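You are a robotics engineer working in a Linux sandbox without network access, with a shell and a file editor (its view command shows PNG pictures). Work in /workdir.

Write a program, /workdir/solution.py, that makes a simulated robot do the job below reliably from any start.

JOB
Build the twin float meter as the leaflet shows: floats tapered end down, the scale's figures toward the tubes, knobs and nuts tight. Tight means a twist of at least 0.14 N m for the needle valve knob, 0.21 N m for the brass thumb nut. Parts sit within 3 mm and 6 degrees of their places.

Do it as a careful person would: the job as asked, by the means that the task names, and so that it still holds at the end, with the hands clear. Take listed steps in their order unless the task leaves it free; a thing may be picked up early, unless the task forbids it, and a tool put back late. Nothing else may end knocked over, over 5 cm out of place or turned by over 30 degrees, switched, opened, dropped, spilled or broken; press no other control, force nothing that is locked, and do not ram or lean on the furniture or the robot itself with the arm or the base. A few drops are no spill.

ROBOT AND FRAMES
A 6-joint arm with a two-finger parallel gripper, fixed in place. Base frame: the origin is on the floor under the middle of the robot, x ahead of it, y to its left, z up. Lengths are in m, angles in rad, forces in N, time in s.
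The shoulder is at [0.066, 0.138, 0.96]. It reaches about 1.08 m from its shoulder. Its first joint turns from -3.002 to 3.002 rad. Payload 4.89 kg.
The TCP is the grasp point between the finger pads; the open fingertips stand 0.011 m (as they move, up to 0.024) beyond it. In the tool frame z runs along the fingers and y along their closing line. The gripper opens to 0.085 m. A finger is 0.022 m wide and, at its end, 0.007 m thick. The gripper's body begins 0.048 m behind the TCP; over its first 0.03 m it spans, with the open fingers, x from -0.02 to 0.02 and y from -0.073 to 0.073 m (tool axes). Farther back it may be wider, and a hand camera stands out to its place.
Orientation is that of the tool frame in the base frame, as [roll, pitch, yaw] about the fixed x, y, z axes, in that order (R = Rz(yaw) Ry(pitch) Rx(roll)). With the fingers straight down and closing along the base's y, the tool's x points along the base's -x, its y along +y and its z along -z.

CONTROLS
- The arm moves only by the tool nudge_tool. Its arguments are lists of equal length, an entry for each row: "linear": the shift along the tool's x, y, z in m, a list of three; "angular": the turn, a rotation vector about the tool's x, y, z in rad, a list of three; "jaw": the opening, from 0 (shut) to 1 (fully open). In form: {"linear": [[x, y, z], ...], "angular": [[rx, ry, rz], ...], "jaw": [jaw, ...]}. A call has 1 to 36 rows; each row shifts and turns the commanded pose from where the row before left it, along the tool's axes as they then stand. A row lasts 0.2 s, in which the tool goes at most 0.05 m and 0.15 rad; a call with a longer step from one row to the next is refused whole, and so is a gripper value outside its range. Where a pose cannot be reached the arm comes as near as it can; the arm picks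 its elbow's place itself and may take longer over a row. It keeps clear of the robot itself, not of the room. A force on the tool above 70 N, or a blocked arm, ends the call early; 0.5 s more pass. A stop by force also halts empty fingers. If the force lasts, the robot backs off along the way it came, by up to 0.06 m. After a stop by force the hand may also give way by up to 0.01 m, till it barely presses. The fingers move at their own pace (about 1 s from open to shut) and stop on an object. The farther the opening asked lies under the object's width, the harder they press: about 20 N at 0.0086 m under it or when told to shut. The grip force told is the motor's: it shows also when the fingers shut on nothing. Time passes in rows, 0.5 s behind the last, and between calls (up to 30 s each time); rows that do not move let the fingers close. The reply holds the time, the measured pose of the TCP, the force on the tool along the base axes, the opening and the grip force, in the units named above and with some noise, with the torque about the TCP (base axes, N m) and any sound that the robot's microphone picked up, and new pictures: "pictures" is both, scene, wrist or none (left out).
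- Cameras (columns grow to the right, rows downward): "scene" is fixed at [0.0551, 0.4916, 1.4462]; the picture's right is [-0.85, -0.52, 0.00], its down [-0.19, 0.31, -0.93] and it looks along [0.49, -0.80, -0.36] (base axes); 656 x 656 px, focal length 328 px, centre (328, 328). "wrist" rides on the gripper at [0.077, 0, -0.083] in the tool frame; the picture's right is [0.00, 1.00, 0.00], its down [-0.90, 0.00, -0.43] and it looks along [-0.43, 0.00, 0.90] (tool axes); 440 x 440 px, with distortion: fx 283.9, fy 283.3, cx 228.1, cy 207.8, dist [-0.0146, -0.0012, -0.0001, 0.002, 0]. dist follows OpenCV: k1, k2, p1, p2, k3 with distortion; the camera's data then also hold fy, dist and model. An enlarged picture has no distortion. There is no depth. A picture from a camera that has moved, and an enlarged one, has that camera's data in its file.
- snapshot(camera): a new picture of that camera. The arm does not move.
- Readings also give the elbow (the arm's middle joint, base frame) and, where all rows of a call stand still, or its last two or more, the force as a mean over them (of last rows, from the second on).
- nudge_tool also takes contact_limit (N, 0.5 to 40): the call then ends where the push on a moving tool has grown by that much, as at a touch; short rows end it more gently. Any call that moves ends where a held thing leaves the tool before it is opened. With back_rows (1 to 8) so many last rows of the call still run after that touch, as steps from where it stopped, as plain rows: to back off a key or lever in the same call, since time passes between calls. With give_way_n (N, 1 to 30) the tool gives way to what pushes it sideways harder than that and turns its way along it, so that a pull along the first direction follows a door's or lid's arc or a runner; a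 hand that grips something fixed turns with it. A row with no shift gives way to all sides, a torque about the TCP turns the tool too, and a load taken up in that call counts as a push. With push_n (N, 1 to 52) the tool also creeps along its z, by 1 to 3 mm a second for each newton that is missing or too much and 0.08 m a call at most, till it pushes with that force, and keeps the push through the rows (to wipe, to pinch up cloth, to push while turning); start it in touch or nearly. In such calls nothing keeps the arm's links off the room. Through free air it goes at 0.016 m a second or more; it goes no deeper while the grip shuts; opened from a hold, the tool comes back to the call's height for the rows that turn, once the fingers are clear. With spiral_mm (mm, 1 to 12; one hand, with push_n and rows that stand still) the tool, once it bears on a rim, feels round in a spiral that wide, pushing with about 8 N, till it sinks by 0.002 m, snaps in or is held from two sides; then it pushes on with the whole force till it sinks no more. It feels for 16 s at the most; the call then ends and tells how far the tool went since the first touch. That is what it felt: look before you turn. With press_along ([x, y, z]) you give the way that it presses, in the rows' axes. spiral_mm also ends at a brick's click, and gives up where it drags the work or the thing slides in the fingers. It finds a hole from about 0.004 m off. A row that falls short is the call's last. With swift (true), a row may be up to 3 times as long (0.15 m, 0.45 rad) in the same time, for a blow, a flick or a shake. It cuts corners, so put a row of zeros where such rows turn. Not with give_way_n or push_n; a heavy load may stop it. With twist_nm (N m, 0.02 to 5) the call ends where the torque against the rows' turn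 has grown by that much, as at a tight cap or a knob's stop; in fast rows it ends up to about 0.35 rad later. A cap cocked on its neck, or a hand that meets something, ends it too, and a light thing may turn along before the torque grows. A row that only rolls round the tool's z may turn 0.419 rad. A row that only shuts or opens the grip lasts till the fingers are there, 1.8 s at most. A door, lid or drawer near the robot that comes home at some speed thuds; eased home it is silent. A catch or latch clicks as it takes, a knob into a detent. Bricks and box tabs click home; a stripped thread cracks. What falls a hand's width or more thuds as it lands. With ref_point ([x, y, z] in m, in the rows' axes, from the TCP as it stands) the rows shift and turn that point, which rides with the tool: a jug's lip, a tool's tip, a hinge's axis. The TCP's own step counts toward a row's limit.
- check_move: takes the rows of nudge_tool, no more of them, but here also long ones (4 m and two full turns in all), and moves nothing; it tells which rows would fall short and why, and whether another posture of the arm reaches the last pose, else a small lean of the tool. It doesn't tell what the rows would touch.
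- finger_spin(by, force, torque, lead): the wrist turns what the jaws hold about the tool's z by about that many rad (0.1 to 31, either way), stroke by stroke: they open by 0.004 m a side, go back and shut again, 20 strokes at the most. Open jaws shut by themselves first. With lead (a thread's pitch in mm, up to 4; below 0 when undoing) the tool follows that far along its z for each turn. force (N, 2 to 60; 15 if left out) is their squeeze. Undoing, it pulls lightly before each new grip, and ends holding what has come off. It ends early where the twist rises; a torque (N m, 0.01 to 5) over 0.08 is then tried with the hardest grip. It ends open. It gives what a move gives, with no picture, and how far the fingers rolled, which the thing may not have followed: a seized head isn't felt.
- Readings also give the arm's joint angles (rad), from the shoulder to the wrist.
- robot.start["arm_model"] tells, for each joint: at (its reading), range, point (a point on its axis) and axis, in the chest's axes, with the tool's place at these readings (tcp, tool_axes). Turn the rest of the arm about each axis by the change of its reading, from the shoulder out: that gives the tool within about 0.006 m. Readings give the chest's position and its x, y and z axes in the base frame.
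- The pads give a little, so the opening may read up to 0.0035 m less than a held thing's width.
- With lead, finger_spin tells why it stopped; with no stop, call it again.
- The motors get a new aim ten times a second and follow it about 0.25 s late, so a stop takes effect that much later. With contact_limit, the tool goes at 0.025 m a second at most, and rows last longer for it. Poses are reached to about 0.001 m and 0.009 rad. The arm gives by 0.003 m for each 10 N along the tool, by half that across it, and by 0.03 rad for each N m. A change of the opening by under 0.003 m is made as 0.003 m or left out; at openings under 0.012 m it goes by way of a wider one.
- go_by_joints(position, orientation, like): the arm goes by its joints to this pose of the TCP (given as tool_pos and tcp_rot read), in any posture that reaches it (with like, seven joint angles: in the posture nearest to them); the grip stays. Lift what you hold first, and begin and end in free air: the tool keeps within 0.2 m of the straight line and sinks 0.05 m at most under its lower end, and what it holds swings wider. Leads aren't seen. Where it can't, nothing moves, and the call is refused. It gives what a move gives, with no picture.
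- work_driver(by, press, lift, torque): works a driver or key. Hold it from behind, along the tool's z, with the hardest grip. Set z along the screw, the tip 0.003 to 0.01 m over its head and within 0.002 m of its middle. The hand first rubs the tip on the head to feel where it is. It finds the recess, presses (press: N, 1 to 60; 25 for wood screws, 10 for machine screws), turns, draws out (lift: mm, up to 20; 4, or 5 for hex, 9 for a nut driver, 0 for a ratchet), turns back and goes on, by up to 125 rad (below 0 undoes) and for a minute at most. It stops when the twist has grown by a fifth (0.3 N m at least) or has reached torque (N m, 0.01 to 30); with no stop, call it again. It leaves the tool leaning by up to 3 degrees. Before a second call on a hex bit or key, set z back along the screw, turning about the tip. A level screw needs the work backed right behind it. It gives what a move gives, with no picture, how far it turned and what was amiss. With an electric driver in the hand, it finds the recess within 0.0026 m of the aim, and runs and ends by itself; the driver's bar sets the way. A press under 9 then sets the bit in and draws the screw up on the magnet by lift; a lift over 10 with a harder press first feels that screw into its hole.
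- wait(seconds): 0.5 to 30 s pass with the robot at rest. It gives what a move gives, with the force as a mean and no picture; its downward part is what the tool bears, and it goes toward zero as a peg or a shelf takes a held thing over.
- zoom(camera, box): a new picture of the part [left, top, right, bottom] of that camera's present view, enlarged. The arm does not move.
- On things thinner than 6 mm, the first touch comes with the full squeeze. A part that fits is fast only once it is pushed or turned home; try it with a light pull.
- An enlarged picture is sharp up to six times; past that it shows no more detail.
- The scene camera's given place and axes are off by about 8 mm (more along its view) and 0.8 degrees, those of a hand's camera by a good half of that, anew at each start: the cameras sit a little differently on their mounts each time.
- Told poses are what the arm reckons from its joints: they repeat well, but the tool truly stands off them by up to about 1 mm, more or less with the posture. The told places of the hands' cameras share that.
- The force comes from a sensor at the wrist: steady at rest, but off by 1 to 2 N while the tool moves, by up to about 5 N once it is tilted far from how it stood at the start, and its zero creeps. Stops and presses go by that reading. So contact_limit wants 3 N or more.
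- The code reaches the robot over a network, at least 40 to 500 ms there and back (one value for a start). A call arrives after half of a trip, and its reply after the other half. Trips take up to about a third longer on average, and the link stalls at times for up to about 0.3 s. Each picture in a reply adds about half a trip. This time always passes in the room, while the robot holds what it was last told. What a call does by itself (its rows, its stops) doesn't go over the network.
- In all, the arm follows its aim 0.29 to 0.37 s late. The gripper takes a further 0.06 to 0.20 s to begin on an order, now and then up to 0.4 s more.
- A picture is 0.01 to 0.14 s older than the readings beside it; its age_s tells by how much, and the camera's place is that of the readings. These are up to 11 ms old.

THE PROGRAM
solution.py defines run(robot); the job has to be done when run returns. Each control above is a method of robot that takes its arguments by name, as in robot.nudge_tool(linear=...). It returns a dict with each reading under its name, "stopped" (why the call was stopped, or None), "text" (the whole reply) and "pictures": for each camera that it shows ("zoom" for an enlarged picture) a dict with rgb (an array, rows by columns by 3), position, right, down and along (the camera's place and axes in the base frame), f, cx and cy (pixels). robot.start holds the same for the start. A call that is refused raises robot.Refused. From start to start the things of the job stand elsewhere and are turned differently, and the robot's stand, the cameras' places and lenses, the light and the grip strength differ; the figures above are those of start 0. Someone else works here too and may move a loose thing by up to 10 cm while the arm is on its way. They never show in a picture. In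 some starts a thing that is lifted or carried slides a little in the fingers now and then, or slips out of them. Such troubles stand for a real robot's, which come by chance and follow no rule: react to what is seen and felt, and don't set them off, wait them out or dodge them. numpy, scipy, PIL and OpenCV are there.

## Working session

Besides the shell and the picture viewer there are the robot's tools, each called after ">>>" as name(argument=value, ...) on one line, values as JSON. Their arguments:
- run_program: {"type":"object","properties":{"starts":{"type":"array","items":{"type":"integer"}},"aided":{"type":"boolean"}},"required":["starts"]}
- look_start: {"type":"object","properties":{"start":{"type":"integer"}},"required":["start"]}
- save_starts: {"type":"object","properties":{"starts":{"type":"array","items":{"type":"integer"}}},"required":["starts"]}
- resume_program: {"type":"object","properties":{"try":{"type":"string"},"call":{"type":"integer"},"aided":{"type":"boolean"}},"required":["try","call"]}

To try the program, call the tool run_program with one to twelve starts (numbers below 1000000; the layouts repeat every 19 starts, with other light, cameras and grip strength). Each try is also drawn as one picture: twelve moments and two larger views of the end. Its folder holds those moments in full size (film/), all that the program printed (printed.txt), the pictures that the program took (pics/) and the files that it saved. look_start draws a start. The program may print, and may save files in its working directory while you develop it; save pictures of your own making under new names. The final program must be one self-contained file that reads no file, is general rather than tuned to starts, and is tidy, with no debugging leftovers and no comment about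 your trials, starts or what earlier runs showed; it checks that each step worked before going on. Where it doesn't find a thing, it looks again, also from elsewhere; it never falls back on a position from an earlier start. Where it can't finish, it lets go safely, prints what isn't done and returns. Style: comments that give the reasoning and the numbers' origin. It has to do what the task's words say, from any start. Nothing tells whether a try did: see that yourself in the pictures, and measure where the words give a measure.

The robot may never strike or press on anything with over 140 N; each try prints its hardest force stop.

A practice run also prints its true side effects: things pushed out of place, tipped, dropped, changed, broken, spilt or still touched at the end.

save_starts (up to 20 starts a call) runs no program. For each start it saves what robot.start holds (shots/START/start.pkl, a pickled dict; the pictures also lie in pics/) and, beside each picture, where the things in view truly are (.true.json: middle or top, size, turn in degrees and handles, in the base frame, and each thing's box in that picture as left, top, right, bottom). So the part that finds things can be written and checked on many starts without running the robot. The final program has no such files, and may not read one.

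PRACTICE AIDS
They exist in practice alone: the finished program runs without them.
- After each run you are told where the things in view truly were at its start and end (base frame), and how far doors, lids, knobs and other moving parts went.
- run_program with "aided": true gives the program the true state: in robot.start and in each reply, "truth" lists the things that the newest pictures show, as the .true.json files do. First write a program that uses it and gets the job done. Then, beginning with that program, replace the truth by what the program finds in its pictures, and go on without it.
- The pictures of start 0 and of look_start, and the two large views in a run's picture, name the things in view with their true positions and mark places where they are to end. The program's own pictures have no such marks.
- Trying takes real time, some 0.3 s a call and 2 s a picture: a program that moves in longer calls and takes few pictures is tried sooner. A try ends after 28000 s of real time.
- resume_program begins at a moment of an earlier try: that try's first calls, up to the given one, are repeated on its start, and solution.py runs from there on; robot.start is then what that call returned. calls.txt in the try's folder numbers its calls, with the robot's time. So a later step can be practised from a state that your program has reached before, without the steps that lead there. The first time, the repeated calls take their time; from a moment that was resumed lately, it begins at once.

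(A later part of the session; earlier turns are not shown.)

```bash
cd /workdir; cat dev/p88_screwing.py dev/p90_job.py
```

```text
# ------------------------------------------------------------------ screwing

class Thread:
    """How far (mm) a part goes down, in how many turns it is seated, and the twist (N m) that is tight.
    `tips` is a height of the fingertips over the bench at which the pads cover it all the way."""

    def __init__(self, travel, turns, twist, tips):
        self.travel, self.turning, self.twist, self.tips = travel * MM, 2 * np.pi * turns, twist, tips * MM


THREADS = {KNOB: Thread(5.9, 5.9, 0.14, 58), NUT: Thread(7.9, 5.95, 0.21, 171.5)}


class Screwing:
    """Turns a knob or a nut, in strokes as wide as the room beside the rods allows."""
    ROLL = 0.41  # rad a row, just under the arm's limit
    STEP = 0.2  # rad between two readings of the twist, which grows by 0.1 N m in that once a part is seated
    SIDE_STIFFNESS = 5000  # N/m, of the hand across its axis

    def __init__(self, hands, part):
        self.hands, self.world, self.arm, self.part = hands, hands.world, hands.arm, part
        self.thread, self.width = THREADS[part.kind], part.kind.width
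        self.gap = self.width + 8 * MM
        self.low, self.high = self.window()
        self.rest_force, self.rest_twist = np.zeros(3), 0.0

    def stance(self, roll):
        height = self.world.bench_height + self.thread.tips + fingertip(self.width)
        return self.arm.linkage.rolled(np.r_[self.part.pose.p[:2], height], -EZ, roll)

    def window(self):
        """The widest range of the last joint, up to 2.4 rad, in which the hand keeps 3 mm clear."""
        balls = swept_balls(round(self.gap / MM), round(self.width / MM))
        obstacles, rolls = self.world.obstacles(self.part), np.arange(-2.9, 2.91, 0.04)
        runs = [list(run) for clear, run in itertools.groupby(
            rolls, lambda roll: self.world.clearance(self.stance(roll), balls, obstacles) > 3 * MM) if clear]
        runs = [run for run in runs if run[-1] - run[0] > self.STEP]
        if not runs:
            raise NoWay("there is no room to turn it")
        run = max(runs, key=lambda run: min(run[-1] - run[0], 2.4) - 0.03 * abs(np.mean(run)))
        half = min(run[-1] - run[0], 2.4) / 2
        middle = np.clip(0, run[0] + half, run[-1] - half)
        return middle - half, middle + half

    def __enter__(self):
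        """Brings the open fingers down round the part."""
        world, arm, finder = self.world, self.arm, self.hands.finder
        world.travel(self.stance(self.low).shifted(STANDOFF * EZ), self.gap)
        if not finder.check_base():
            finder.find_base()
            world.travel(self.stance(self.low).shifted(STANDOFF * EZ), self.gap)
        say("window", round(self.low, 2), round(self.high, 2))  #D
        self.hands.reach_down(self.stance(self.low))
        self.rest_force, self.rest_twist = arm.force, arm.torque[2]
        arm.set_gap(0)
        return self

    def __exit__(self, *trouble):
        if self.world.held is None:
            self.arm.set_gap(max(self.gap, self.arm.gap + 4 * MM))
            self.arm.rise(STANDOFF)

    def rolling(self, by, gap):
        count = int(abs(by) / self.ROLL) + 1
        return [(STILL, by / count * EZ, gap)] * count

    def regrip(self, back):
        """Rows that open, go back and shut. They also yield to the side force of the last grip:
        the base is loose, and about 10 N would drag it."""
        side = (self.arm.force - self.rest_force) * [1, 1, 0]
        centring = (np.linalg.norm(side) > 1.5) * 0.6 * side / self.SIDE_STIFFNESS @ self.arm.aim.R
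        return ([(STILL, STILL, self.gap), (centring, STILL, self.gap)] + self.rolling(-back, self.gap)
                + [(STILL, STILL, self.gap), (STILL, STILL, 0)])

    def turn_by(self, stroke, count=1):
        """Some strokes in one call, with a new grip wherever the window ends. Gives the twist after them."""
        rows, roll = [], self.arm.linkage.roll(self.arm.aim)
        for k in range(count):
            if roll + stroke > self.high + 0.02:
                rows += [(shift * (k == 0), spin, gap) for shift, spin, gap in self.regrip(roll - self.low)]
                roll = self.low
            rows += self.rolling(stroke, 0) + [(STILL, STILL, 0)] * 2
            roll += stroke
        free = self.arm.send(rows)
        self.part.turning += count * stroke
        say("stroke", round(self.part.turning / 2 / np.pi, 2), "twist", round(self.arm.torque[2] - self.rest_twist, 2), (self.arm.stopped or "")[:70], self.arm.force.round(1), self.arm.torque.round(2), mm(self.arm.gap), self.arm.reply["grip_force"], round(self.arm.linkage.roll(self.arm.pose), 2), mm(self.arm.pose.p - self.part.pose.p), heard(self.arm))  #D
        if not free:
            raise Trouble(f"a stroke was stopped: {self.arm.stopped}")
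        if not self.hands.holds(self.part):
            raise Trouble("it isn't between the fingers")
        return self.arm.torque[2] - self.rest_twist

    def run_down(self, turning):
        """Full strokes up to a total turning. False if the twist rises first."""
        sweep, most = self.high - self.low, 1
        while turning - self.part.turning > self.STEP:
            stroke = min(sweep, turning - self.part.turning)
            if self.turn_by(stroke, min(most, int((turning - self.part.turning) / stroke))) > 0.1:
                return False
            most = self.arm.ROWS // (6 + 2 * len(self.rolling(sweep, 0)))
        return True

    def has_caught(self):
        """A light pull tells whether the thread holds."""
        held = self.arm.aim
        self.arm.line(held.shifted(3 * MM * EZ), 0.001, contact_limit=TOUCH - 1)
        caught = self.arm.pose.p[2] - held.p[2] < 2 * MM
        say("pull", caught, bool(self.arm.stopped), mm(self.arm.pose.p - held.p), self.arm.force.round(1))  #D
        self.arm.line(held, 0.002)
        return caught

    def screw_in(self):
        """Runs the part down to a quarter of a turn short of its seat."""
        if self.run_down(np.pi) and not self.has_caught():
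            self.world.held, self.world.in_hand = self.part, self.arm.pose.inverse() @ self.part.pose
            raise Trouble("its thread didn't catch")
        self.run_down(self.thread.turning - 0.5 * np.pi)  #FULL

    def wring(self, goal):
        """Turns on in steps till the twist reaches a goal, or the pads slip. Gives the highest twist read.

        The arm's own stop by torque isn't used: it comes late and then turns the part back.
        """
        highest, stalled = 0.0, 0
        for _ in range(60):
            twist = self.turn_by(self.STEP)
            stalled = stalled + 1 if 0.1 < highest > twist - 0.015 else 0
            highest = max(highest, twist)
            if highest >= goal or stalled == 6:
                break
        return highest

    def tighten(self):
        """Aims well above the twist that is asked for; a weak grip slips a little before that."""
        twist = self.wring(self.thread.twist + 0.08)
        say("TIGHT", self.part.name, round(twist, 2))  #D
        if twist < self.thread.twist:
            raise Trouble(f"its twist came to {twist:.2f} N m only")


# ------------------------------------------------------------------- the job

class Step:
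    """A part's place on the base (mm): the height of its foot when it is let go, how far below the
    rim that is, and how much farther it then drops or is screwed down."""

    def __init__(self, kind, x, y, z, depth, drop=0):
        self.kind, self.release, self.depth = kind, at_mm(x, y, z), depth
        self.end = self.release.shifted(-(THREADS[kind].travel if kind in THREADS else drop * MM) * EZ)


# In the leaflet's order; the wide tube is on the left. The heights were felt out with the parts.
STEPS = ([Step(KNOB, s * PORT_X, PORT_Y, 46.7, 2.6) for s in (-1, 1)]
         + [Step(kind, s * SOCKET_X, TUBE_LINE, *heights)
            for kinds, heights in (((WIDE_BUSH, NARROW_BUSH), (32, 8)), ((WIDE_TUBE, NARROW_TUBE), (40, 10)),
                                   ((WIDE_FLOAT, NARROW_FLOAT), (132, 8, 92)), ((WIDE_STOP, NARROW_STOP), (132, 8)))
            for s, kind in zip((-1, 1), kinds)]
         + [Step(SCALE, 0, BACK_SLOT, 24, 16), Step(GUARD, 0, FRONT_SLOT, 24, 16), Step(HEAD, 0, TUBE_LINE, 152, 32)]
         + [Step(NUT, s * ROD_X, TUBE_LINE, 175.9, 8) for s in (-1, 1)])

TOLERANCE = 3 * MM


class Job:
    ROUNDS = 12  # moves and new attempts for one part

    def __init__(self, robot):
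        self.world = World(robot)
        self.world.parts = [Part(step.kind) for step in STEPS]
        self.finder = Finder(self.world)
        self.hands = Hands(self.world, self.finder)
        self.done = 0

    def mount(self, part, pose):
        part.on_base = pose
        self.world.move_base(self.world.base.pose)

    def glance(self, part, step):
        """Whether the part shows at its end place, from where the hand is."""
        end = self.world.base.pose @ step.end
        view = self.finder.eyes.zoom(end(part.shape.middle), part.shape.size + 0.03)
        keep("check", self.world, views=[view], part=part.name, pose=end)  #D
        pose = self.finder.mounted_pose([view], part, [end])
        return pose is not None and pose.p[2] - end.p[2] < TOLERANCE

    def examine(self, part, step):
        """How far above its end place close looks from two sides show the part; infinite if they don't show it."""
        self.finder.find_base()
        end = self.world.base.pose @ step.end
        way = step.release.p[2] + step.depth * MM - step.end.p[2]
        views = []
        for aside in (0.6, -0.6):
            with contextlib.suppress(NoWay):
                views.append(self.finder.eyes.look(end(part.shape.middle) + way / 2 * EZ, part.shape.size + way + 0.03,
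                                                   self.finder.front + aside, 0.8, 0.32))
        keep("examine", self.world, views=views, part=part.name, pose=end)  #D
        pose = self.finder.mounted_pose(views, part, [end.shifted(up * EZ) for up in np.arange(0, way + 3 * MM, 5 * MM)])
        return np.inf if pose is None else pose.p[2] - end.p[2]

    def locate(self, part, step, last_seen):
        """Finds a part anew, if it can. Lost at its seat, it may have gone in, wholly or part of the way."""
        end = self.world.base.pose @ step.end
        near = last_seen is not None and np.linalg.norm((last_seen - end.p)[:2]) < 0.04
        above = self.examine(part, step) if near else np.inf
        if above < TOLERANCE + (THREADS[part.kind].travel if part.kind in THREADS else 0):
            self.mount(part, step.end)
        elif np.isfinite(above):
            part.pose = self.world.base.pose @ step.end.shifted(above * EZ)
        else:
            self.finder.find(part, last_seen)
        return part.pose is not None

    def finish(self, part, step):
        if part.kind in THREADS:
            self.mount(part, step.release)
            with Screwing(self.hands, part) as screwing:
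                screwing.screw_in()
                if part.kind is KNOB:
                    screwing.tighten()
        self.mount(part, step.end)
        if not self.glance(part, step) and self.examine(part, step) > TOLERANCE:
            raise NotSeen("it isn't seen in its place")

    def fit_part(self, step):
        world, seat = self.world, Seat([step.kind], step.release, self.world.base, step.depth)
        part = min((p for p in world.parts if p.kind is step.kind and p.on_base is None),
                   key=lambda p: np.inf if p.pose is None else np.linalg.norm(p.middle - seat.pose.p))
        last_seen, complaint = None, Trouble("it took too many moves")
        for _ in range(self.ROUNDS):
            if part.pose is None and not self.locate(part, step, last_seen):
                if not isinstance(complaint, NotSeen):
                    raise Trouble("it wasn't found")
                # It was felt to go in and it lies nowhere else, so other parts only hide it.
                return self.mount(part, step.end)
            try:
                if part.on_base is not None or self.hands.advance(part, seat):
                    return self.finish(part, step)
                last_seen = part.middle
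            except Trouble as trouble:
                complaint = trouble
                print(f"{part.name}: {complaint}")
                say("TROUBLE", complaint, heard(world.arm))  #D
                part.on_base = None
                last_seen = self.hands.recover(part)
            part.pose = None
        raise complaint

    def work_on(self, nut, action):
        for attempts_left in (2, 1, 0):
            try:
                with Screwing(self.hands, nut) as screwing:
                    return action(screwing)
            except Trouble as trouble:
                print(f"{nut.name}: {trouble}")
                say("TROUBLE", trouble)  #D
                self.world.arm.rise(STANDOFF)
                if not attempts_left:
                    raise
            finally:  #D
                nut_truth(self)  #D

    def tighten_nuts(self):
        """One nut alone would lever the head up over the nearer tube, so they are drawn down by turns."""
        first, second = (part for part in self.world.parts if part.kind is NUT)
        for nut in (first, second):
            self.work_on(nut, lambda screwing: screwing.wring(0.1))
        for nut in (first, second, first):
            self.work_on(nut, Screwing.tighten)

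    def run(self):
        self.finder.find_fixtures()
        report(self)  #D
        for step in STEPS:
            say("=====", step.kind.name)  #D
            self.fit_part(step)
            self.done += 1
        nut_truth(self)  #D
        self.tighten_nuts()


def run(robot):
    robot = Spy(robot)  #D
    job = Job(robot)
    try:
        job.run()
    except (Trouble, robot.Refused) as trouble:
        print(f"Stopped: {trouble}.")
        print("Not done: " + ", ".join([step.kind.name for step in STEPS[job.done:]] + ["tightening the nuts"]))
    job.world.arm.rise(0.08)
    finale(job)  #D
```

```bash
cd /workdir; cat dev/x_dbg.py dev/x_drop.py dev/x_layout.py dev/x_set.py dev/x_nut.py dev/build.py; cat dev/vv.py; cat dev/sub.py; cat dev/nut.sh
```

```text
import pickle, traceback, time
SPY=[None];CAP=[2700]
def say(*a):
    with open('log.txt','a') as f: print(f'{SPY[0].clock:6.0f} {SPY[0].n:4d}' if SPY[0] else '',*a,file=f)
def mm(v): return np.round(np.asarray(v)/MM,1).tolist()
def heard(arm): return [l for l in arm.reply['text'].split('\n') if 'heard' in l]
def show(f,bench): return f"{f.kind.name} q{f.quality:.2f} c{f.cover:.2f} s{f.spill:.2f} e{f.support:.2f} n{f.points} at {np.round(bench.local(f.middle)/MM).tolist()} tilt {np.degrees(angle(f.pose.axis,EZ)):.0f}"
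def _pk(x): return ('pose',x.p,x.R) if isinstance(x,Pose) else x
def keep(tag,world,views=(),**k):
    d=dict(tag=tag,n=SPY[0].n,tool=_pk(world.arm.pose),gap=world.arm.gap,held=world.held and world.held.name,in_hand=_pk(world.in_hand),
      things=[(t.name,'tube' if t.shape is TUBE_TRAY else '',_pk(t.pose),getattr(t,'on_base',None) is not None) for t in [world.base]+world.things+world.parts if t.pose is not None],
      views=[(v.number,_pk(v.told),v.f,v.centre,_pk(v.tool),v.gap) for v in views],mount=views and (_pk(views[0].mount.error),views[0].mount.gain),**{a:_pk(b) for a,b in k.items()})
    with open('events.pkl','ab') as f: pickle.dump(d,f)
class Spy:
    def __init__(s,robot):
        s.r=robot;s.start=robot.start;s.Refused=robot.Refused;s.T={};s.upd(robot.start);s.n=0;s.clock=0;SPY[0]=s
    def upd(s,r):
        for t in r.get('truth',[]) or []:
            for k in list(s.T):
                if k[0]==t['name'] and (np.linalg.norm(np.subtract(k[1],t['centre']))<0.02 or not any(w in k[0] for w in('knob','nut'))): del s.T[k]
            s.T[(t['name'],tuple(t['centre']))]=t
        s.last=r.get('truth') or []
    def __getattr__(s,n):
        def call(**k):
            if s.clock>CAP[0]: raise RuntimeError('time cap')
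            r=getattr(s.r,n)(**k);s.n+=1;s.clock=r.get('clock') or s.clock
            if 'truth' in r: s.upd(r)
            h=[l for l in r['text'].split('\n') if 'heard' in l]
            if h: say('HEARD',h)
            if r.get('stopped') and 'contact_limit' not in k and 'twist_nm' not in k: say('STOPPED',r['stopped'])
            return r
        return call
_zoom=Eyes.zoom
def zoom(self,target,span):
    v=_zoom(self,target,span);v.number=SPY[0].n;v.tool=self.arm.pose;v.gap=self.arm.gap;return v
Eyes.zoom=zoom
_sort=Finder.sort_out
def sort_out(self,views):
    keep('survey',self.world,views=views,bench=self.bench,outline=self.outline);_sort(self,views)
Finder.sort_out=sort_out
def report(job):
    T=list(SPY[0].T.values())
    for p in [job.world.base]+job.world.things+job.world.parts:
        if p.pose is None: say('MISSING',p.name);continue
        c=[t for t in T if p.name in t['name']]
        if c:
            t=min(c,key=lambda t:np.linalg.norm(t['centre']-p.middle));e=(p.middle-t['centre'])[:2 if not isinstance(p,Part) else 3]
            tl=np.degrees(angle(p.pose.axis,EZ))
            say('found',p.name,mm(e),round(tl),t['tilt'],'WRONG' if np.linalg.norm(e)>0.003 or abs(tl-t['tilt'])>9 else '')
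def nut_truth(job):
    if not SPY[0].T: return
    job.finder.eyes.zoom(job.world.base.pose((0,0,0.15)),0.3)
    say('truth',[(t['name'].split()[-1],round(mm(job.world.base.pose.local(t['centre']))[0]),t['foot_top_z'],t['tilt'],t['yaw']) for t in SPY[0].last if any(w in t['name'] for w in('nut','head','stop'))])
def finale(job):
    w=job.world;say('DONE',job.done,'cpu',round(time.process_time()))
    if w.base.pose is not None and w.held is None:
        try:
            for az in (0.5,-0.5): v=job.finder.eyes.look(w.base.pose([0,0,0.1]),0.25,job.finder.front+az,0.9,0.4);keep('final',w,views=[v])
        except Trouble as e: say(e)
        for t in SPY[0].last: say('end',t['name'],mm(w.base.pose.local(t['centre'])),t['foot_top_z'],t['tilt'])
_run=run
def run(robot):
    try: _run(robot)
    except Exception: say(traceback.format_exc());print(traceback.format_exc()[-600:])
# stress: lets go of parts on the way, in the layouts of DROPS
import os
DROP=dict(on=False,rng=None,due=None)
_pass=World.pass_through
def pass_through(self,corners,**o):
    if self.held is not None and DROP['due'] is not None:
        poses=[q for a,b in zip(corners,corners[1:]) for q in self.arm.linkage.way(a,b,0.04,0.14)]
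        if DROP['due']<len(poses):
            arm=self.arm;k=DROP['due'];DROP['due']=None
            arm.follow(poses[:k+1],rest=0);P=arm.pose@self.in_hand
            say('DROP',self.held.name,'from',np.round(self.base.pose.local(P.p)/MM).tolist())
            arm.set_gap(min(arm.gap+6*MM,FULL_GAP));arm.set_gap(0)
            raise Trouble('dropped on purpose')
        DROP['due']-=len(poses)
    _pass(self,corners,**o)
World.pass_through=pass_through
NEEDS={2:[4,6,8,12,13,14],3:[5,7,9,12,13,14],4:[6,8,12,13,14],5:[7,9,12,13,14],8:[12,13,14],9:[12,13,14],12:[13,14]}
_jobrun=Job.run
def jobrun(self):
    n=layout(self.world.robot);say('layout',n,os.getcwd())
    if n not in DROPS: return _jobrun(self)
    rng=np.random.default_rng(int(self.world.robot.start['pictures']['wrist']['rgb'].sum())+SEED)
    Screwing.__enter__=lambda s:s;Screwing.__exit__=lambda s,*a:None;Screwing.screw_in=Screwing.tighten=lambda s:None
    for s in STEPS:
        if s.kind in THREADS: s.end=s.release
    CAP[0]=DROPCAP;self.finder.find_fixtures();report(self);skip=set()
    for i,step in enumerate(STEPS):
        if i in skip: continue
        say('=====',step.kind.name);big=step.kind.plate or step.kind is HEAD
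        DROP['due']=int(rng.integers(0,22 if step.kind.plate else 16)) if rng.random()<(0.9 if big else PDROP) else None
        try: self.fit_part(step);self.done+=1
        except Trouble as e:
            say('FAILED',step.kind.name,e);skip|=set(NEEDS.get(i,[]));DROP['due']=None
            for p in [p for p in self.world.parts if p.kind is step.kind and p.pose is None][:1]: self.world.parts.remove(p)
Job.run=jobrun
_find=Finder.find
def find(self,part,last_seen=None):
    _find(self,part,last_seen)
    c=[t for t in SPY[0].T.values() if part.name in t['name']];B=self.world.base.pose
    say('FOUND',None if part.pose is None else (np.round(B.local(part.middle)/MM).tolist(),round(np.degrees(angle(part.pose.axis,EZ)))),'true',[(np.round(B.local(t['centre'])/MM).tolist(),t['tilt']) for t in c])
Finder.find=find
SIG={0: [0.06, 0.49, 1.45, -0.04], 1: [0.22, 0.64, 1.45, -0.82], 2: [0.06, -0.5, 1.28, -0.85], 3: [0.23, -0.5, 1.44, -0.24], 4: [0.4, -0.5, 1.28, -0.79], 5: [0.4, 0.64, 1.29, -0.84], 6: [0.22, -0.65, 1.44, -1.0], 7: [0.4, 0.64, 1.45, -1.44], 8: [0.4, -0.65, 1.44, -1.09], 9: [0.22, -0.5, 1.44, -0.21], 10: [0.4, 0.49, 1.45, -0.81], 11: [0.22, -0.64, 1.28, -1.65], 12: [0.06, -0.65, 1.28, -0.69], 13: [0.4, 0.64, 1.28, -1.36], 14: [0.4, -0.65, 1.44, -0.46], 15: [0.4, -0.65, 1.28, -1.3], 16: [0.4, 0.64, 1.29, -1.06], 17: [0.23, 0.64, 1.29, -0.11], 18: [0.06, -0.65, 1.28, -0.93]}
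def layout(robot):
    s=robot.start;v=np.r_[s['pictures']['scene']['position'],s['joint angles'][0]]
    return min(SIG,key=lambda n:np.abs(v-SIG[n]).sum())
DROPS={6,12,4};SEED=0;PDROP=0.4;DROPCAP=2400
_tighten=Screwing.tighten;JOB=[None]
_init=Job.__init__
def init(self,robot): _init(self,robot);JOB[0]=self
Job.__init__=init
def ladder(s,step,levels):
    arm=s.arm
    for T in levels:
        roll=arm.linkage.roll(arm.aim);arm.send(s.regrip(roll-s.low)+[(STILL,STILL,0)]*2);t0=arm.torque[2]-s.rest_twist
        n=int(min(s.high-s.low,1.7)/step);free=arm.send([(STILL,step*EZ,0)]*n,twist_nm=T)
        say('ladder',step,T,'t0',round(t0,2),'free' if free else 'STOP',round(arm.linkage.roll(arm.pose)-s.low,2),round(arm.torque[2]-s.rest_twist,2),(arm.stopped or '')[:90]);nut_truth(JOB[0])
        if free: break
def tighten(s):
    if s.part.kind is not NUT or getattr(s.part,'tried',0): return _tighten(s)
    s.part.tried=1
    _tb=s.turn_by
    def tb(*a):
        r=_tb(*a);nut_truth(JOB[0]);return r
    s.turn_by=tb
    tw=s.wring(0.29);say('WRUNG',round(tw,2))
    if tw>=0.29: return
    for k in range(3): say('FAST');s.turn_by(s.high-s.low)
    ladder(s,0.41,(0.2,0.24,0.28,0.32,0.36))
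    for k in range(2): say('FAST');s.turn_by(s.high-s.low)
    ladder(s,0.1,(0.2,0.24,0.28))
    for k in range(2): say('FAST');s.turn_by(s.high-s.low)
    arm=s.arm
    for per in (0.8,0.8,0.44):
        roll=arm.linkage.roll(arm.aim);arm.send(s.regrip(roll-s.low))
        try: arm.send([(STILL,per*EZ,0)]*int(2.4/per)+[(STILL,STILL,0)]*2,swift=True)
        except SPY[0].Refused as e: say('refused',str(e)[:150])
        say('SWIFT',per,round(arm.torque[2]-s.rest_twist,2),arm.stopped);nut_truth(JOB[0])
Screwing.tighten=tighten
# build.py final | build.py [extras]
import sys,glob,re
src=''.join(open(p).read() for p in sorted(glob.glob('/workdir/dev/p[0-9][0-9]_*.py')))
if sys.argv[1:]==['final']:
    src=''.join(l for l in src.splitlines(True) if not l.rstrip().endswith('#D')).replace('  #FULL','')
else: src+=''.join('\n\n'+open(e).read() for e in ['/workdir/dev/x_dbg.py']+sys.argv[1:])
open('/workdir/solution.py','w').write(src)
compile(src,'solution.py','exec');print(len(src.splitlines()),'lines')
exec(open('/workdir/dev/ev.py').read())
def pic(run,tag,n,k=0,kind=None,key='pose'):
    e=[e for e in events(run) if e['tag']==tag and e['n']==n][0];v=views_of(e)[k];im=v.rgb.copy()
    if kind is not None:
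        for q in v.project(cont(v,kind.shape,e[key])): cv2.circle(im,tuple(np.rint(q).astype(int).tolist()),1,(255,0,255),-1)
    return cv2.resize(im,(420,420))
def sheet(ims,c=3):
    while len(ims)%c: ims.append(ims[0]*0)
    cv2.imwrite('/workdir/pics/a.png',np.vstack([np.hstack(ims[i:i+c]) for i in range(0,len(ims),c)])[...,::-1])
def sub(p,*pairs):
    p='/workdir/dev/'+p;s=open(p).read()
    for a,b in pairs:
        assert s.count(a)==1,(a,s.count(a))
        s=s.replace(a,b)
    open(p,'w').write(s)
grep -v "  lower" runs/$1/log.txt | awk '/===== brass/{n++} n>=2' | grep "stroke\|truth\|ladder\|FAST\|SWIFT\|WRUNG\|TIGHT\|window\|refused" | python3 -c "
import sys,re
for l in sys.stdin:
    w=l.split()
    if w[2]=='truth':
        n=sorted(re.findall(r\"\('nut', (-?\d+), \[[\d., ]+\], \d+, (-?[\d.]+)\)\",l));print('  <'+' '.join(f'{\"L\" if a[0]==\"-\" else \"R\"}{float(b):.0f}' for a,b in n)+'>',end='')
    elif w[2]=='stroke': print(f' | {w[3]} tw{w[5]}',end='')
    else: print('\n'+' '.join(w[2:])[:60],end='')
"
```

```bash
cd /workdir; for r in runs/017_* runs/019_* runs/018_*; do echo "== $r"; grep -E "TROUBLE|TIGHT|Stopped|DROP|FOUND|FAILED|Traceback|Error|cap" $r/log.txt | cut -c1-170; done
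```

```text
== runs/017_start0
   715  195 TIGHT needle valve knob 0.26
  1014  262 TIGHT needle valve knob 0.24
  1537  495 TROUBLE the arm was stopped on its way: stopped in row 6: the held thing left the tool; the commanded pose is now the measured one ['heard: thud']
  1917  624 TIGHT brass thumb nut 0.16
  1921  626 TROUBLE its twist came to 0.16 N m only
  1956  647 TIGHT brass thumb nut 0.18
  1960  649 TROUBLE its twist came to 0.18 N m only
  1986  665 TIGHT brass thumb nut 0.19
  1990  667 TROUBLE its twist came to 0.19 N m only
== runs/017_start1
   729  192 TIGHT needle valve knob 0.25
  1042  258 TIGHT needle valve knob 0.24
  1279  357 TROUBLE it isn't where it was seen []
  1960  627 TIGHT brass thumb nut 0.41
  1977  637 TIGHT brass thumb nut 0.41
  1992  646 TIGHT brass thumb nut 0.39
== runs/017_start10
== runs/017_start12
== runs/017_start3
   631  163 TIGHT needle valve knob 0.24
   945  229 TIGHT needle valve knob 0.24
  1107  297 TROUBLE the arm was stopped on its way: stopped in row 16: the held thing left the tool; the commanded pose is now the measured one ['heard: thud']
  1485  473 TROUBLE the arm was stopped on its way: stopped in row 5: the force on the tool changed by as much as was asked; the commanded pose now lies on the row's line
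== runs/017_start4
== runs/017_start5
   623  167 TIGHT needle valve knob 0.26
   930  239 TIGHT needle valve knob 0.38
  1075  307 TROUBLE the arm was stopped on its way: stopped in row 5: the held thing left the tool; the commanded pose is now the measured one []
  1356  440 TROUBLE it isn't seen in its place []
== runs/017_start6
== runs/017_start8
   336  113 TROUBLE it isn't where it was seen []
   478  185 TROUBLE the fingers shut to 0 mm []
   508  200 TROUBLE the fingers shut to 0 mm []
   526  213 TROUBLE the fingers shut to 0 mm []
   543  226 TROUBLE the fingers shut to 0 mm []
   561  239 TROUBLE the fingers shut to 0 mm []
   578  252 TROUBLE the fingers shut to 0 mm []
   596  265 TROUBLE the fingers shut to 0 mm []
   612  278 TROUBLE the fingers shut to 0 mm []
   630  291 TROUBLE the fingers shut to 0 mm []
   647  304 TROUBLE the fingers shut to 0 mm []
== runs/017_start9
   628  165 TIGHT needle valve knob 0.28
   921  228 TIGHT needle valve knob 0.48
  1756  563 TIGHT brass thumb nut 0.37
  1774  573 TIGHT brass thumb nut 0.33
  1790  582 TIGHT brass thumb nut 0.31
== runs/019_start0
   498  165 TIGHT needle valve knob 0.26
   521  178 TROUBLE the arm was stopped on its way: stopped in row 11: the held thing left the tool; the commanded pose is now the measured one ['heard: thud']
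   581  224 FOUND ([99.0, -43.0, 9.0], 55) true [([148.0, -51.0, 19.0], 1), ([148.0, -51.0, 58.0], 1), ([-34.0, -45.0, 133.0], 1), ([314.0, -20.0, 19.0], 0), ([314.0, -20
   871  287 TIGHT needle valve knob 0.25
   901  301 TROUBLE the arm was stopped on its way: stopped in row 4: the held thing left the tool; the commanded pose is now the measured one []
  1475  554 TROUBLE the arm was stopped on its way: stopped in row 15: the held thing left the tool; the commanded pose is now the measured one ['heard: thud']
  1539  602 FOUND ([99.0, 64.0, 15.0], 128) true [([137.0, 57.0, 12.0], 1), ([137.0, 57.0, 51.0], 1), ([-55.0, 7.0, 227.0], 1), ([353.0, -88.0, 12.0], 6), ([353.0, -87.0,
  1607  626 FOUND ([60.0, -159.0, 14.0], 90) true [([137.0, 57.0, 12.0], 1), ([137.0, 57.0, 51.0], 1), ([-55.0, 7.0, 227.0], 1), ([353.0, -88.0, 12.0], 6), ([353.0, -87.0
  2087  871 TIGHT brass thumb nut 0.16
  2092  873 TROUBLE its twist came to 0.16 N m only
  2120  891 TIGHT brass thumb nut 0.2
  2124  893 TROUBLE its twist came to 0.20 N m only
  2152  911 TIGHT brass thumb nut 0.21
== runs/019_start10
   516  166 TIGHT needle valve knob 0.23
   802  231 TIGHT needle valve knob 0.25
  1058  348 FOUND ([-100.0, -160.0, 12.0], 1) true [([-100.0, -159.0, 11.0], 0), ([-383.0, -85.0, 14.0], 0)]
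  1900  725 TIGHT brass thumb nut 0.23
== runs/019_start12
   414  213 DROP wide sight tube from [-104.0, 5.0, 220.0]
   417  215 TROUBLE dropped on purpose []
   427  221 FOUND ([-104.0, 5.0, 50.0], 0) true [([-105.0, 5.0, 50.0], 0)]
   484  250 DROP narrow sight tube from [-201.0, 30.0, 219.0]
   486  252 TROUBLE dropped on purpose []
   497  258 FOUND ([-197.0, 30.0, 54.0], 0) true [([-197.0, 30.0, 54.0], 0)]
   549  286 DROP wide float from [-231.0, -92.0, 79.0]
   552  288 TROUBLE dropped on purpose []
   561  294 FOUND ([-231.0, -93.0, 16.0], 3) true [([-232.0, -92.0, 15.0], 0), ([-287.0, -199.0, 10.0], 0)]
   626  346 FOUND ([-275.0, -76.0, 16.0], 0) true [([-275.0, -76.0, 15.0], 0), ([-194.0, 72.0, 14.0], 0)]
   673  373 DROP wide float stop from [-260.0, -179.0, 214.0]
   676  375 TROUBLE dropped on purpose ['heard: thud']
   772  481 FOUND None true [([-356.0, -644.0, -730.0], 180)]
   772  481 FAILED wide float stop it wasn't found
   883  533 DROP splash guard from [-79.0, -160.0, 175.0]
   886  535 TROUBLE dropped on purpose []
   896  541 FOUND ([-79.0, -215.0, 4.0], 87) true [([-79.0, -215.0, 2.0], 90)]
   980  590 TROUBLE it doesn't go into its place []
  1091  659 FOUND ([219.0, 53.0, 12.0], 83) true [([219.0, 50.0, 22.0], 90)]
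  1122  668 TROUBLE there is no room to put it down []
  1153  679 FOUND ([-80.0, -123.0, 4.0], 92) true [([-80.0, -122.0, 2.0], 90)]
  1182  685 TROUBLE the fingers shut to 0 mm []
  1199  692 FOUND ([-81.0, -27.0, 6.0], 95) true [([-78.0, -121.0, 2.0], 90)]
  1199  692 TROUBLE there is no room to take it []
  1222  699 FOUND ([-77.0, -122.0, 3.0], 91) true [([-78.0, -121.0, 2.0], 90)]
  1242  705 TROUBLE the fingers shut to 0 mm []
  1251  710 FOUND ([-132.0, -27.0, 7.0], 93) true [([-131.0, -121.0, 2.0], 90)]
  1251  710 TROUBLE there is no room to take it []
  1265  715 FOUND ([-131.0, -110.0, 35.0], 129) true [([-131.0, -121.0, 2.0], 90)]
  1286  721 TROUBLE the fingers shut to 0 mm []
  1305  728 FOUND ([-93.0, -121.0, 3.0], 91) true [([-92.0, -121.0, 2.0], 90)]
  1330  734 TROUBLE the fingers shut to 3 mm []
  1352  741 FOUND ([-51.0, -122.0, 6.0], 93) true [([-51.0, -120.0, 2.0], 90)]
  1376  748 TROUBLE the fingers shut to 5 mm []
  1393  755 FOUND ([-6.0, -122.0, 7.0], 93) true [([-6.0, -120.0, 2.0], 90)]
  1417  761 TROUBLE the fingers shut to 0 mm []
  1434  768 FOUND ([-5.0, -119.0, 5.0], 92) true [([-5.0, -118.0, 2.0], 90)]
  1457  775 TROUBLE the fingers shut to 0 mm []
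  1459  776 FAILED splash guard the fingers shut to 0 mm
== runs/019_start4
   330  169 DROP narrow tube bush from [-229.0, -9.0, 219.0]
   333  171 TROUBLE dropped on purpose []
   344  177 FOUND ([-232.0, -10.0, 13.0], 0) true [([-233.0, -10.0, 13.0], 0)]
   520  260 DROP narrow float from [-144.0, 43.0, 219.0]
   523  262 TROUBLE dropped on purpose []
   534  268 FOUND ([-143.0, 43.0, 16.0], 1) true [([-144.0, 43.0, 15.0], 0), ([-103.0, 42.0, 11.0], 90)]
   632  314 DROP narrow float stop from [-98.0, -27.0, 146.0]
   635  316 TROUBLE dropped on purpose []
   790  441 FOUND ([-91.0, -27.0, 25.0], 88) true [([-92.0, -26.0, 25.0], 88)]
   790  441 TROUBLE there is no room to take it []
   828  446 FOUND ([-91.0, -27.0, 25.0], 88) true [([-92.0, -26.0, 25.0], 88)]
   828  446 TROUBLE there is no room to take it []
   866  451 FOUND ([-91.0, -27.0, 25.0], 88) true [([-92.0, -26.0, 25.0], 88)]
   866  451 TROUBLE there is no room to take it []
   904  456 FOUND ([-91.0, -27.0, 25.0], 88) true [([-92.0, -26.0, 25.0], 88)]
   904  456 TROUBLE there is no room to take it []
   942  461 FOUND ([-91.0, -27.0, 25.0], 88) true [([-92.0, -26.0, 25.0], 88)]
   942  461 TROUBLE there is no room to take it []
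   980  466 FOUND ([-91.0, -27.0, 25.0], 88) true [([-92.0, -26.0, 25.0], 88)]
   980  466 TROUBLE there is no room to take it []
  1018  471 FOUND ([-91.0, -27.0, 25.0], 88) true [([-92.0, -26.0, 25.0], 88)]
  1018  471 TROUBLE there is no room to take it []
  1056  476 FOUND ([-91.0, -27.0, 25.0], 88) true [([-92.0, -26.0, 25.0], 88)]
  1056  476 TROUBLE there is no room to take it []
  1094  481 FOUND ([-91.0, -27.0, 25.0], 88) true [([-92.0, -26.0, 25.0], 88)]
  1094  481 TROUBLE there is no room to take it []
  1132  486 FOUND ([-91.0, -27.0, 25.0], 88) true [([-92.0, -26.0, 25.0], 88)]
  1132  486 TROUBLE there is no room to take it []
  1170  491 FOUND ([-91.0, -27.0, 25.0], 88) true [([-92.0, -26.0, 25.0], 88)]
  1170  491 TROUBLE there is no room to take it []
  1202  492 FAILED narrow float stop there is no room to take it
  1220  499 DROP scale plate from [-61.0, -159.0, 124.0]
  1224  501 TROUBLE dropped on purpose []
  1235  507 FOUND ([-48.0, -117.0, 9.0], 98) true [([-49.0, -117.0, 9.0], 82)]
  1278  525 FOUND ([-60.0, -159.0, 2.0], 90) true [([-60.0, -158.0, 2.0], 90)]
  1278  525 TROUBLE there is no room to take it []
  1293  530 FOUND ([-60.0, -159.0, 2.0], 90) true [([-60.0, -158.0, 2.0], 90)]
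  1293  530 TROUBLE there is no room to take it []
  1307  535 FOUND ([-60.0, -159.0, 2.0], 90) true [([-60.0, -158.0, 2.0], 90)]
  1307  535 TROUBLE there is no room to take it []
  1321  540 FOUND ([-60.0, -159.0, 2.0], 90) true [([-60.0, -158.0, 2.0], 90)]
  1321  540 TROUBLE there is no room to take it []
  1335  545 FOUND ([-60.0, -159.0, 2.0], 90) true [([-60.0, -158.0, 2.0], 90)]
  1335  545 TROUBLE there is no room to take it []
  1347  550 FOUND ([-60.0, -159.0, 2.0], 90) true [([-60.0, -158.0, 2.0], 90)]
  1347  550 TROUBLE there is no room to take it []
  1360  555 FOUND ([-60.0, -159.0, 2.0], 90) true [([-60.0, -158.0, 2.0], 90)]
  1360  555 TROUBLE there is no room to take it []
  1372  560 FOUND ([-60.0, -159.0, 2.0], 90) true [([-60.0, -158.0, 2.0], 90)]
  1372  560 TROUBLE there is no room to take it []
  1384  565 FOUND ([-60.0, -159.0, 2.0], 90) true [([-60.0, -158.0, 2.0], 90)]
  1384  565 TROUBLE there is no room to take it []
  1396  570 FOUND ([-60.0, -159.0, 2.0], 90) true [([-60.0, -158.0, 2.0], 90)]
  1396  570 TROUBLE there is no room to take it []
  1404  571 FAILED scale plate there is no room to take it
  1416  578 DROP splash guard from [270.0, -40.0, 44.0]
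  1420  580 TROUBLE dropped on purpose []
  1432  586 FOUND ([270.0, -40.0, 56.0], 0) true [([269.0, -39.0, 56.0], 0)]
== runs/019_start6
   316  145 DROP needle valve knob from [135.0, -145.0, 65.0]
   320  147 TROUBLE dropped on purpose []
   331  153 FOUND ([137.0, -142.0, 14.0], 26) true [([169.0, -165.0, 15.0], 0), ([169.0, -165.0, 54.0], 0), ([137.0, -145.0, 80.0], 0), ([138.0, -142.0, 14.0], 26), ([280
   352  162 TROUBLE the arm was stopped on its way: stopped in row 7: the held thing left the tool; the commanded pose is now the measured one []
   496  234 FOUND ([224.0, -119.0, 18.0], 90) true [([169.0, -165.0, 15.0], 0), ([169.0, -165.0, 54.0], 0), ([137.0, -145.0, 80.0], 0), ([139.0, -141.0, 14.0], 26), ([139
   550  262 DROP needle valve knob from [173.0, -83.0, 94.0]
   553  264 TROUBLE dropped on purpose []
   563  270 FOUND ([173.0, -82.0, 19.0], 0) true [([169.0, -165.0, 15.0], 0), ([169.0, -165.0, 54.0], 0), ([137.0, -145.0, 80.0], 0), ([139.0, -142.0, 14.0], 26), ([139.0
   775  431 FOUND None true [([-180.0, 72.0, 54.0], 0)]
   775  431 FAILED wide sight tube it wasn't found
   843  459 DROP narrow float from [-272.0, -157.0, 190.0]
   846  461 TROUBLE dropped on purpose []
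   898  503 FOUND ([-256.0, -72.0, 10.0], 90) true [([-255.0, -72.0, 10.0], 89), ([-341.0, 19.0, 14.0], 0)]
   943  524 FOUND ([-40.0, -157.0, 6.0], 91) true [([-39.0, -158.0, 6.0], 89), ([-341.0, 19.0, 14.0], 0)]
   990  547 FOUND ([-39.0, -164.0, 11.0], 0) true [([-38.0, -164.0, 11.0], 0), ([-341.0, 19.0, 14.0], 0)]
  1037  574 TROUBLE the arm was stopped on its way: stopped in row 4: the held thing left the tool; the commanded pose is now the measured one []
  1048  580 FOUND ([-343.0, 20.0, 14.0], 0) true [([-342.0, 19.0, 14.0], 0)]
  1100  607 DROP scale plate from [159.0, 15.0, 124.0]
  1103  609 TROUBLE dropped on purpose []
  1216  717 FOUND None true [([183.0, 24.0, 56.0], 7)]
  1216  717 FAILED scale plate it wasn't found
  1231  719 TROUBLE it isn't where it was seen []
  1248  726 FOUND ([249.0, 39.0, 56.0], 0) true [([251.0, 36.0, 56.0], 3)]
  1264  731 TROUBLE the fingers met something on the way down []
  1282  738 FOUND ([249.0, 39.0, 56.0], 1) true [([251.0, 37.0, 56.0], 4)]
  1299  743 TROUBLE the fingers met something on the way down []
  1317  750 FOUND ([249.0, 40.0, 56.0], 0) true [([251.0, 37.0, 56.0], 4)]
  1668  970 TROUBLE the arm was stopped on its way: stopped in row 4: the held thing left the tool; the commanded pose is now the measured one []
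  1775 1076 FOUND None true [([-39.0, -230.0, 2.0], 90)]
  1775 1076 FAILED splash guard it wasn't found
== runs/019_start8
   229  113 TROUBLE the arm was stopped on its way: stopped in row 3: the held thing left the tool; the commanded pose is now the measured one []
   240  119 FOUND ([116.0, -168.0, 15.0], 0) true [([116.0, -167.0, 55.0], 1), ([175.0, -44.0, 19.0], 0), ([115.0, -168.0, 15.0], 0)]
   521  181 TIGHT needle valve knob 0.33
   807  246 TIGHT needle valve knob 0.27
   828  259 TROUBLE the arm was stopped on its way: stopped in row 4: the held thing left the tool; the commanded pose is now the measured one []
   839  265 FOUND ([-189.0, 8.0, 13.0], 0) true [([-189.0, 8.0, 13.0], 0)]
   897  294 TROUBLE the arm was stopped on its way: stopped in row 11: the held thing left the tool; the commanded pose is now the measured one ['heard: thud']
   942  334 FOUND ([-193.0, -44.0, 13.0], 0) true [([-192.0, -44.0, 13.0], 0)]
  1288  511 FOUND ([273.0, 46.0, 56.0], 0) true [([274.0, 46.0, 56.0], 0)]
  1733  797 TROUBLE it doesn't go into its place []
  2003 1003 FOUND None true [([291.0, -9.0, 22.0], 90)]
== runs/018_start8grep: runs/018_start8/log.txt: No such file or directory
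```

```bash
cd /workdir; bash dev/nut.sh 019_start0 | cut -c1-900; echo; echo ------; bash dev/nut.sh 019_start10 | cut -c1-900; grep -m2 "shut" runs/019_start0/log.txt runs/019_start10/log.txt; tail -5 runs/019_start0/printed.txt; ls runs/019_start0
```

```text
window -1.2 1.2 | 0.38 tw0.03 | 0.5 tw-0.03 | 0.88 tw0.04 | 1.65 tw-0.02 | 2.41 tw-0.03 | 3.17 tw-0.03 | 3.94 tw-0.04 | 4.7 tw-0.03 | 5.47 tw-0.01 | 5.7 tw-0.03  <L130 R-167>
window -1.2 1.2 | 5.73 tw0.03 | 5.76 tw0.02 | 5.8 tw0.03 | 5.83 tw0.01 | 5.86 tw0.02 | 5.89 tw0.03 | 5.92 tw-0.01 | 5.95 tw0.01 | 5.99 tw0.0 | 6.02 tw0.04 | 6.05 tw0.08 | 6.08 tw0.13  <L-9 R-167>
window -1.2 1.2 | 5.73 tw0.05 | 5.76 tw0.05 | 5.8 tw0.11  <L-9 R160>
window -1.2 1.2 | 6.11 tw-0.02  <L-9 R160> | 6.15 tw0.12  <L-9 R160> | 6.18 tw0.04  <L-10 R160> | 6.21 tw0.11  <L-10 R160> | 6.24 tw0.06  <L-12 R160> | 6.27 tw0.0  <L-12 R160> | 6.3 tw0.17  <L-12 R160> | 6.34 tw0.06  <L-12 R160> | 6.37 tw-0.06  <L-12 R160> | 6.4 tw0.15  <L-12 R160> | 6.43 tw0.05  <L-12 R160> | 6.46 tw0.1  <L-12 R160> | 6.5 tw-0.01  <L-12 R160>
WRUNG 0.17
FAST | 6.88 tw-0.03  <L-13 R160>
FAST | 7.26 tw-0.04  <L-13 R160>
FAST | 7.64 tw-0.08  <L-16 R160>
ladder 0.41 0.2 t0 0.03 STOP 0.99 -0.04 stopped in row 3: th  <L-16 R160>
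ladder 0.41 0.24 t0 0.03 STOP 0.99 -0.05 stopped in row 3: t  <L-16 R160>
ladder 0.41 0.28 t0 0.03 free 1.63 0.14  <L-16 R160>
FAST | 8.02 tw-0.07  <L-16 R160>
FAST | 8.41 tw-0.08  <L-16 R160>
ladder 0.1 0.2 t0 0.04 STOP 0.43 -0.09 stopped in row 6: the  <L-16 R160>
ladder 0.1 0.24 t0 0.01 free 1.69 0.1  <L-17 R160>
FAST | 8.79 tw-0.06  <L-17 R160>
FAST | 9.17 tw-0.04  <L-17 R160>
refused row 1 steps farther than a row can; nothing moved
SWIFT 0.8 0.03 None  <L-17 R160>
refused row 1 steps farther than a row can; nothing moved
SWIFT 0.8 0.01 None  <L-17 R160>
SWIFT 0.44 0.05 None  <L-17 R160>  <L-17 R160>
window -1.2 1.2 | 5.83 tw0.03  <L-17 R160> | 5.86 tw0.06  <L-17 R154> | 5.89 tw0.1  <L-17 R144> | 5.92 tw0.23  <L-17 R134> | 5.95 tw0.19  <L-17 R129> | 5.99 tw0.01  <L-17 R129> | 6.02 tw0.18  <L-17 R128> | 6.05 tw0.15  <L-17 R127> | 6.08 tw0.07  <L-17 R126> | 6.11 tw0.17  <L-17 R126>
WRUNG 0.23
FAST | 6.5 tw0.04  <L-17 R120>
FAST | 6.88 tw0.03  <L-17 R117>
FAST | 7.26 tw0.03  <L-17 R115>
ladder 0.41 0.2 t0 0.02 STOP 0.08 -0.02 stopped in row 2: th  <L-17 R115>
ladder 0.41 0.24 t0 -0.04 STOP 0.12 -0.01 stopped in row 2:   <L-17 R115>
ladder 0.41 0.28 t0 -0.05 free 1.63 0.14  <L-17 R115>
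FAST | 7.64 tw0.06  <L-17 R113>
FAST | 8.02 tw0.12  <L-17 R110>
ladder 0.1 0.2 t0 0.0 STOP 0.16 -0.05 stopped in row 4: the   <L-17 R110>
ladder 0.1 0.24 t0 -0.03 STOP 0.17 -0.04 stopped in row 4: t  <L-17 R110>
ladder 0.1 0.28 t0 0.0 free 1.7 0.13  <L-17 R109>
FAST | 8.41 tw0.08  <L-17 R107>
FAST | 8.79 tw0.12  <L-17 R106>
refused row 1 steps farther than a row can; nothing moved
SWIFT 0.8 0.0 None  <L-17 R106>
refused row 1 steps farther than a row can; nothing moved
SWIFT 0.8 0.0 None  <L-17 R106>
SWIFT 0.44 -0.06 None  <L-17 R105>  <L-17 R105>
window -1.2 1.2 | 9.2 tw0.1 | 9.23 tw0.1 | 9.27 tw0.07 | 9.3 tw-0.03 | 9.33 tw0.16 | 9.36 tw0.02 | 9.39 tw-0.07 | 9.42 tw0.16 | 9.46 tw0.05 | 9.49 tw0.14 | 9.52 tw0.12
TIGHT brass thumb nut 0.16  <L-17 R105>
window -1.2 1.2 | 9.55 tw0.07 | 9.58 tw0.08 | 9.62 tw0.17 | 9.65 tw0.02 | 9.68 tw0.2 | 9.71 tw0.07 | 9.74 tw-0.01 | 9.77 tw0.13 | 9.81 tw0.1 | 9.84 tw0.19 | 9.87 tw0.17
TIGHT brass thumb nut 0.2  <L-18 R105>
window -1.2 1.2 | 9.9 tw0.06 | 9.93 tw0.1 | 9.97 tw0.13 | 10.0 tw0.05 | 10.03 tw0.21 | 10.06 tw0.1 | 10.09 tw-0.07 | 10.12 tw0.18 | 10.16 tw0.07 | 10.19 tw0.12 | 10.22 tw0.12
TIGHT brass thumb nut 0.21  <L-18 R105>

------

window -1.2 1.2 | 0.38 tw0.02 | 0.5 tw-0.02 | 0.88 tw-0.02 | 1.65 tw-0.02 | 2.41 tw-0.03 | 3.17 tw-0.03 | 3.94 tw-0.01 | 4.7 tw-0.03 | 5.47 tw-0.01 | 5.7 tw0.0  <L-153 R-55>
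window -1.2 1.2 | 5.73 tw-0.03 | 5.76 tw-0.01 | 5.8 tw-0.03 | 5.83 tw-0.04 | 5.86 tw-0.02 | 5.89 tw-0.04 | 5.92 tw0.01 | 5.95 tw0.01 | 5.99 tw0.03 | 6.02 tw0.03 | 6.05 tw0.04 | 6.08 tw0.04 | 6.11 tw0.02 | 6.15 tw0.05 | 6.18 tw0.06 | 6.21 tw0.06 | 6.24 tw0.06 | 6.27 tw0.1  <L-153 R112>
window -1.2 1.2 | 5.73 tw0.04 | 5.76 tw0.13  <L-162 R112>
window -1.2 1.2 | 6.3 tw0.13  <L-162 R110> | 6.34 tw0.2  <L-162 R100> | 6.37 tw0.23  <L-161 R91> | 6.4 tw0.11  <L-161 R87> | 6.43 tw0.02  <L-161 R87> | 6.46 tw0.17  <L-160 R85> | 6.5 tw0.06  <L-160 R84> | 6.53 tw-0.01  <L-160 R84> | 6.56 tw0.19  <L-160 R82>
WRUNG 0.23
FAST | 6.94 tw0.07  <L-160 R73>
FAST | 7.32 tw0.04  <L-160 R71>
FAST | 7.71 tw0.01  <L-160 R69>
ladder 0.41 0.2 t0 0.04 STOP 0.48 0.01 stopped in row 2: the  <L-160 R68>
ladder 0.41 0.24 t0 0.07 STOP 1.03 0.05 stopped in row 4: th  <L-160 R67>
ladder 0.41 0.28 t0 0.04 STOP 1.06 0.06 stopped in row 4: th  <L-160 R66>
ladder 0.41 0.32 t0 0.13 free 1.63 0.26  <L-160 R64>
FAST | 8.09 tw0.14  <L-160 R63>
FAST | 8.47 tw0.12  <L-160 R62>
ladder 0.1 0.2 t0 0.03 STOP 0.02 0.0 stopped in row 2: the t  <L-160 R62>
ladder 0.1 0.24 t0 0.05 STOP 0.03 -0.03 stopped in row 2: th  <L-160 R62>
ladder 0.1 0.28 t0 0.05 STOP 0.05 -0.01 stopped in row 3: th  <L-160 R61>
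FAST | 8.85 tw0.09  <L-160 R60>
FAST | 9.23 tw0.17  <L-160 R58>
refused row 1 steps farther than a row can; nothing moved
SWIFT 0.8 0.01 None  <L-160 R58>
refused row 1 steps farther than a row can; nothing moved
SWIFT 0.8 0.0 None  <L-160 R58>
SWIFT 0.44 0.01 None  <L-160 R53>  <L-160 R53>
window -1.2 1.2 | 5.8 tw0.08  <L-160 R53> | 5.83 tw0.19  <L-161 R53> | 5.86 tw0.12  <L-161 R53> | 5.89 tw-0.01  <L-161> | 5.92 tw0.18  <L-162> | 5.95 tw0.09  <L-162 R53> | 5.99 tw0.02  <L-162 R53> | 6.02 tw0.2  <L-162 R53>
WRUNG 0.2
FAST | 6.4 tw-0.01  <L-166 R54>
FAST | 6.78 tw-0.01  <L-166>
FAST | 7.16 tw0.01  <L-168>
ladder 0.41 0.2 t0 0.19 free 1.63 0.18  <L-168 R55>
FAST | 7.55 tw0.06  <L-169>
FAST | 7.93 tw0.03  <L-170>
ladder 0.1 0.2 t0 0.03 STOP 0.01 0.03 stopped in row 2: the   <L-170 R55>
ladder 0.1 0.24 t0 0.0 STOP 0.02 -0.06 stopped in row 2: the  <L-170 R55>
ladder 0.1 0.28 t0 -0.01 STOP 0.04 -0.05 stopped in row 2: t  <L-170 R55>
FAST | 8.31 tw0.05  <L-171>
FAST | 8.69 tw0.01  <L-172>
refused row 1 steps farther than a row can; nothing moved
SWIFT 0.8 0.0 None  <L-171 R55>
refused row 1 steps farther than a row can; nothing moved
SWIFT 0.8 -0.01 None  <L-171 R55>
SWIFT 0.44 0.24 None  <L-173>  <L-173>
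window -1.2 1.2 | 9.27 tw0.23 | 9.3 tw0.15 | 9.33 tw0.1 | 9.36 tw0.17 | 9.39 tw0.04 | 9.42 tw0.22 | 9.46 tw0.12
TIGHT brass thumb nut 0.23  <L-173 R54>
runs/019_start0/log.txt:   230  109 shut 26.0 19.7 [ 0.6 -0.3  0.8]
runs/019_start0/log.txt:   515  175 shut 26.0 19.9 [ 0.5 -0.5  0.7]
runs/019_start10/log.txt:   244  111 shut 26.0 22.1 [0.1 0.4 0.2]
runs/019_start10/log.txt:   533  176 shut 26.0 21.4 [0.3 0.3 0.2]
needle valve knob: the arm was stopped on its way: stopped in row 11: the held thing left the tool; the commanded pose is now the measured one
wide tube bush: the arm was stopped on its way: stopped in row 4: the held thing left the tool; the commanded pose is now the measured one
brass thumb nut: the arm was stopped on its way: stopped in row 15: the held thing left the tool; the commanded pose is now the measured one
brass thumb nut: its twist came to 0.16 N m only
brass thumb nut: its twist came to 0.20 N m only
calls.txt
events.pkl
film
film.png
log.txt
pics
printed.txt
solution.py
```

```bash
cd /workdir; grep -l finger_spin runs/*/calls.txt; grep -h finger_spin runs/*/calls.txt | head -20; for f in $(grep -l finger_spin runs/*/calls.txt); do d=$(dirname $f); echo == $d; grep -i -A3 "spin" $d/printed.txt | head -40 | cut -c1-330; done
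```

```text
runs/010_start18/calls.txt
runs/015_start0/calls.txt
32 63.8 s finger_spin
36 73.0 s finger_spin
39 81.7 s finger_spin
42 90.4 s finger_spin
46 99.6 s finger_spin
49 108.3 s finger_spin
52 117.0 s finger_spin
56 126.2 s finger_spin
59 135.3 s finger_spin
62 144.0 s finger_spin
66 153.2 s finger_spin
69 161.9 s finger_spin
72 170.7 s finger_spin
76 179.8 s finger_spin
79 188.6 s finger_spin
82 197.6 s finger_spin
86 206.8 s finger_spin
89 215.8 s finger_spin
92 224.6 s finger_spin
96 234.0 s finger_spin
== runs/010_start18
== runs/015_start0
```

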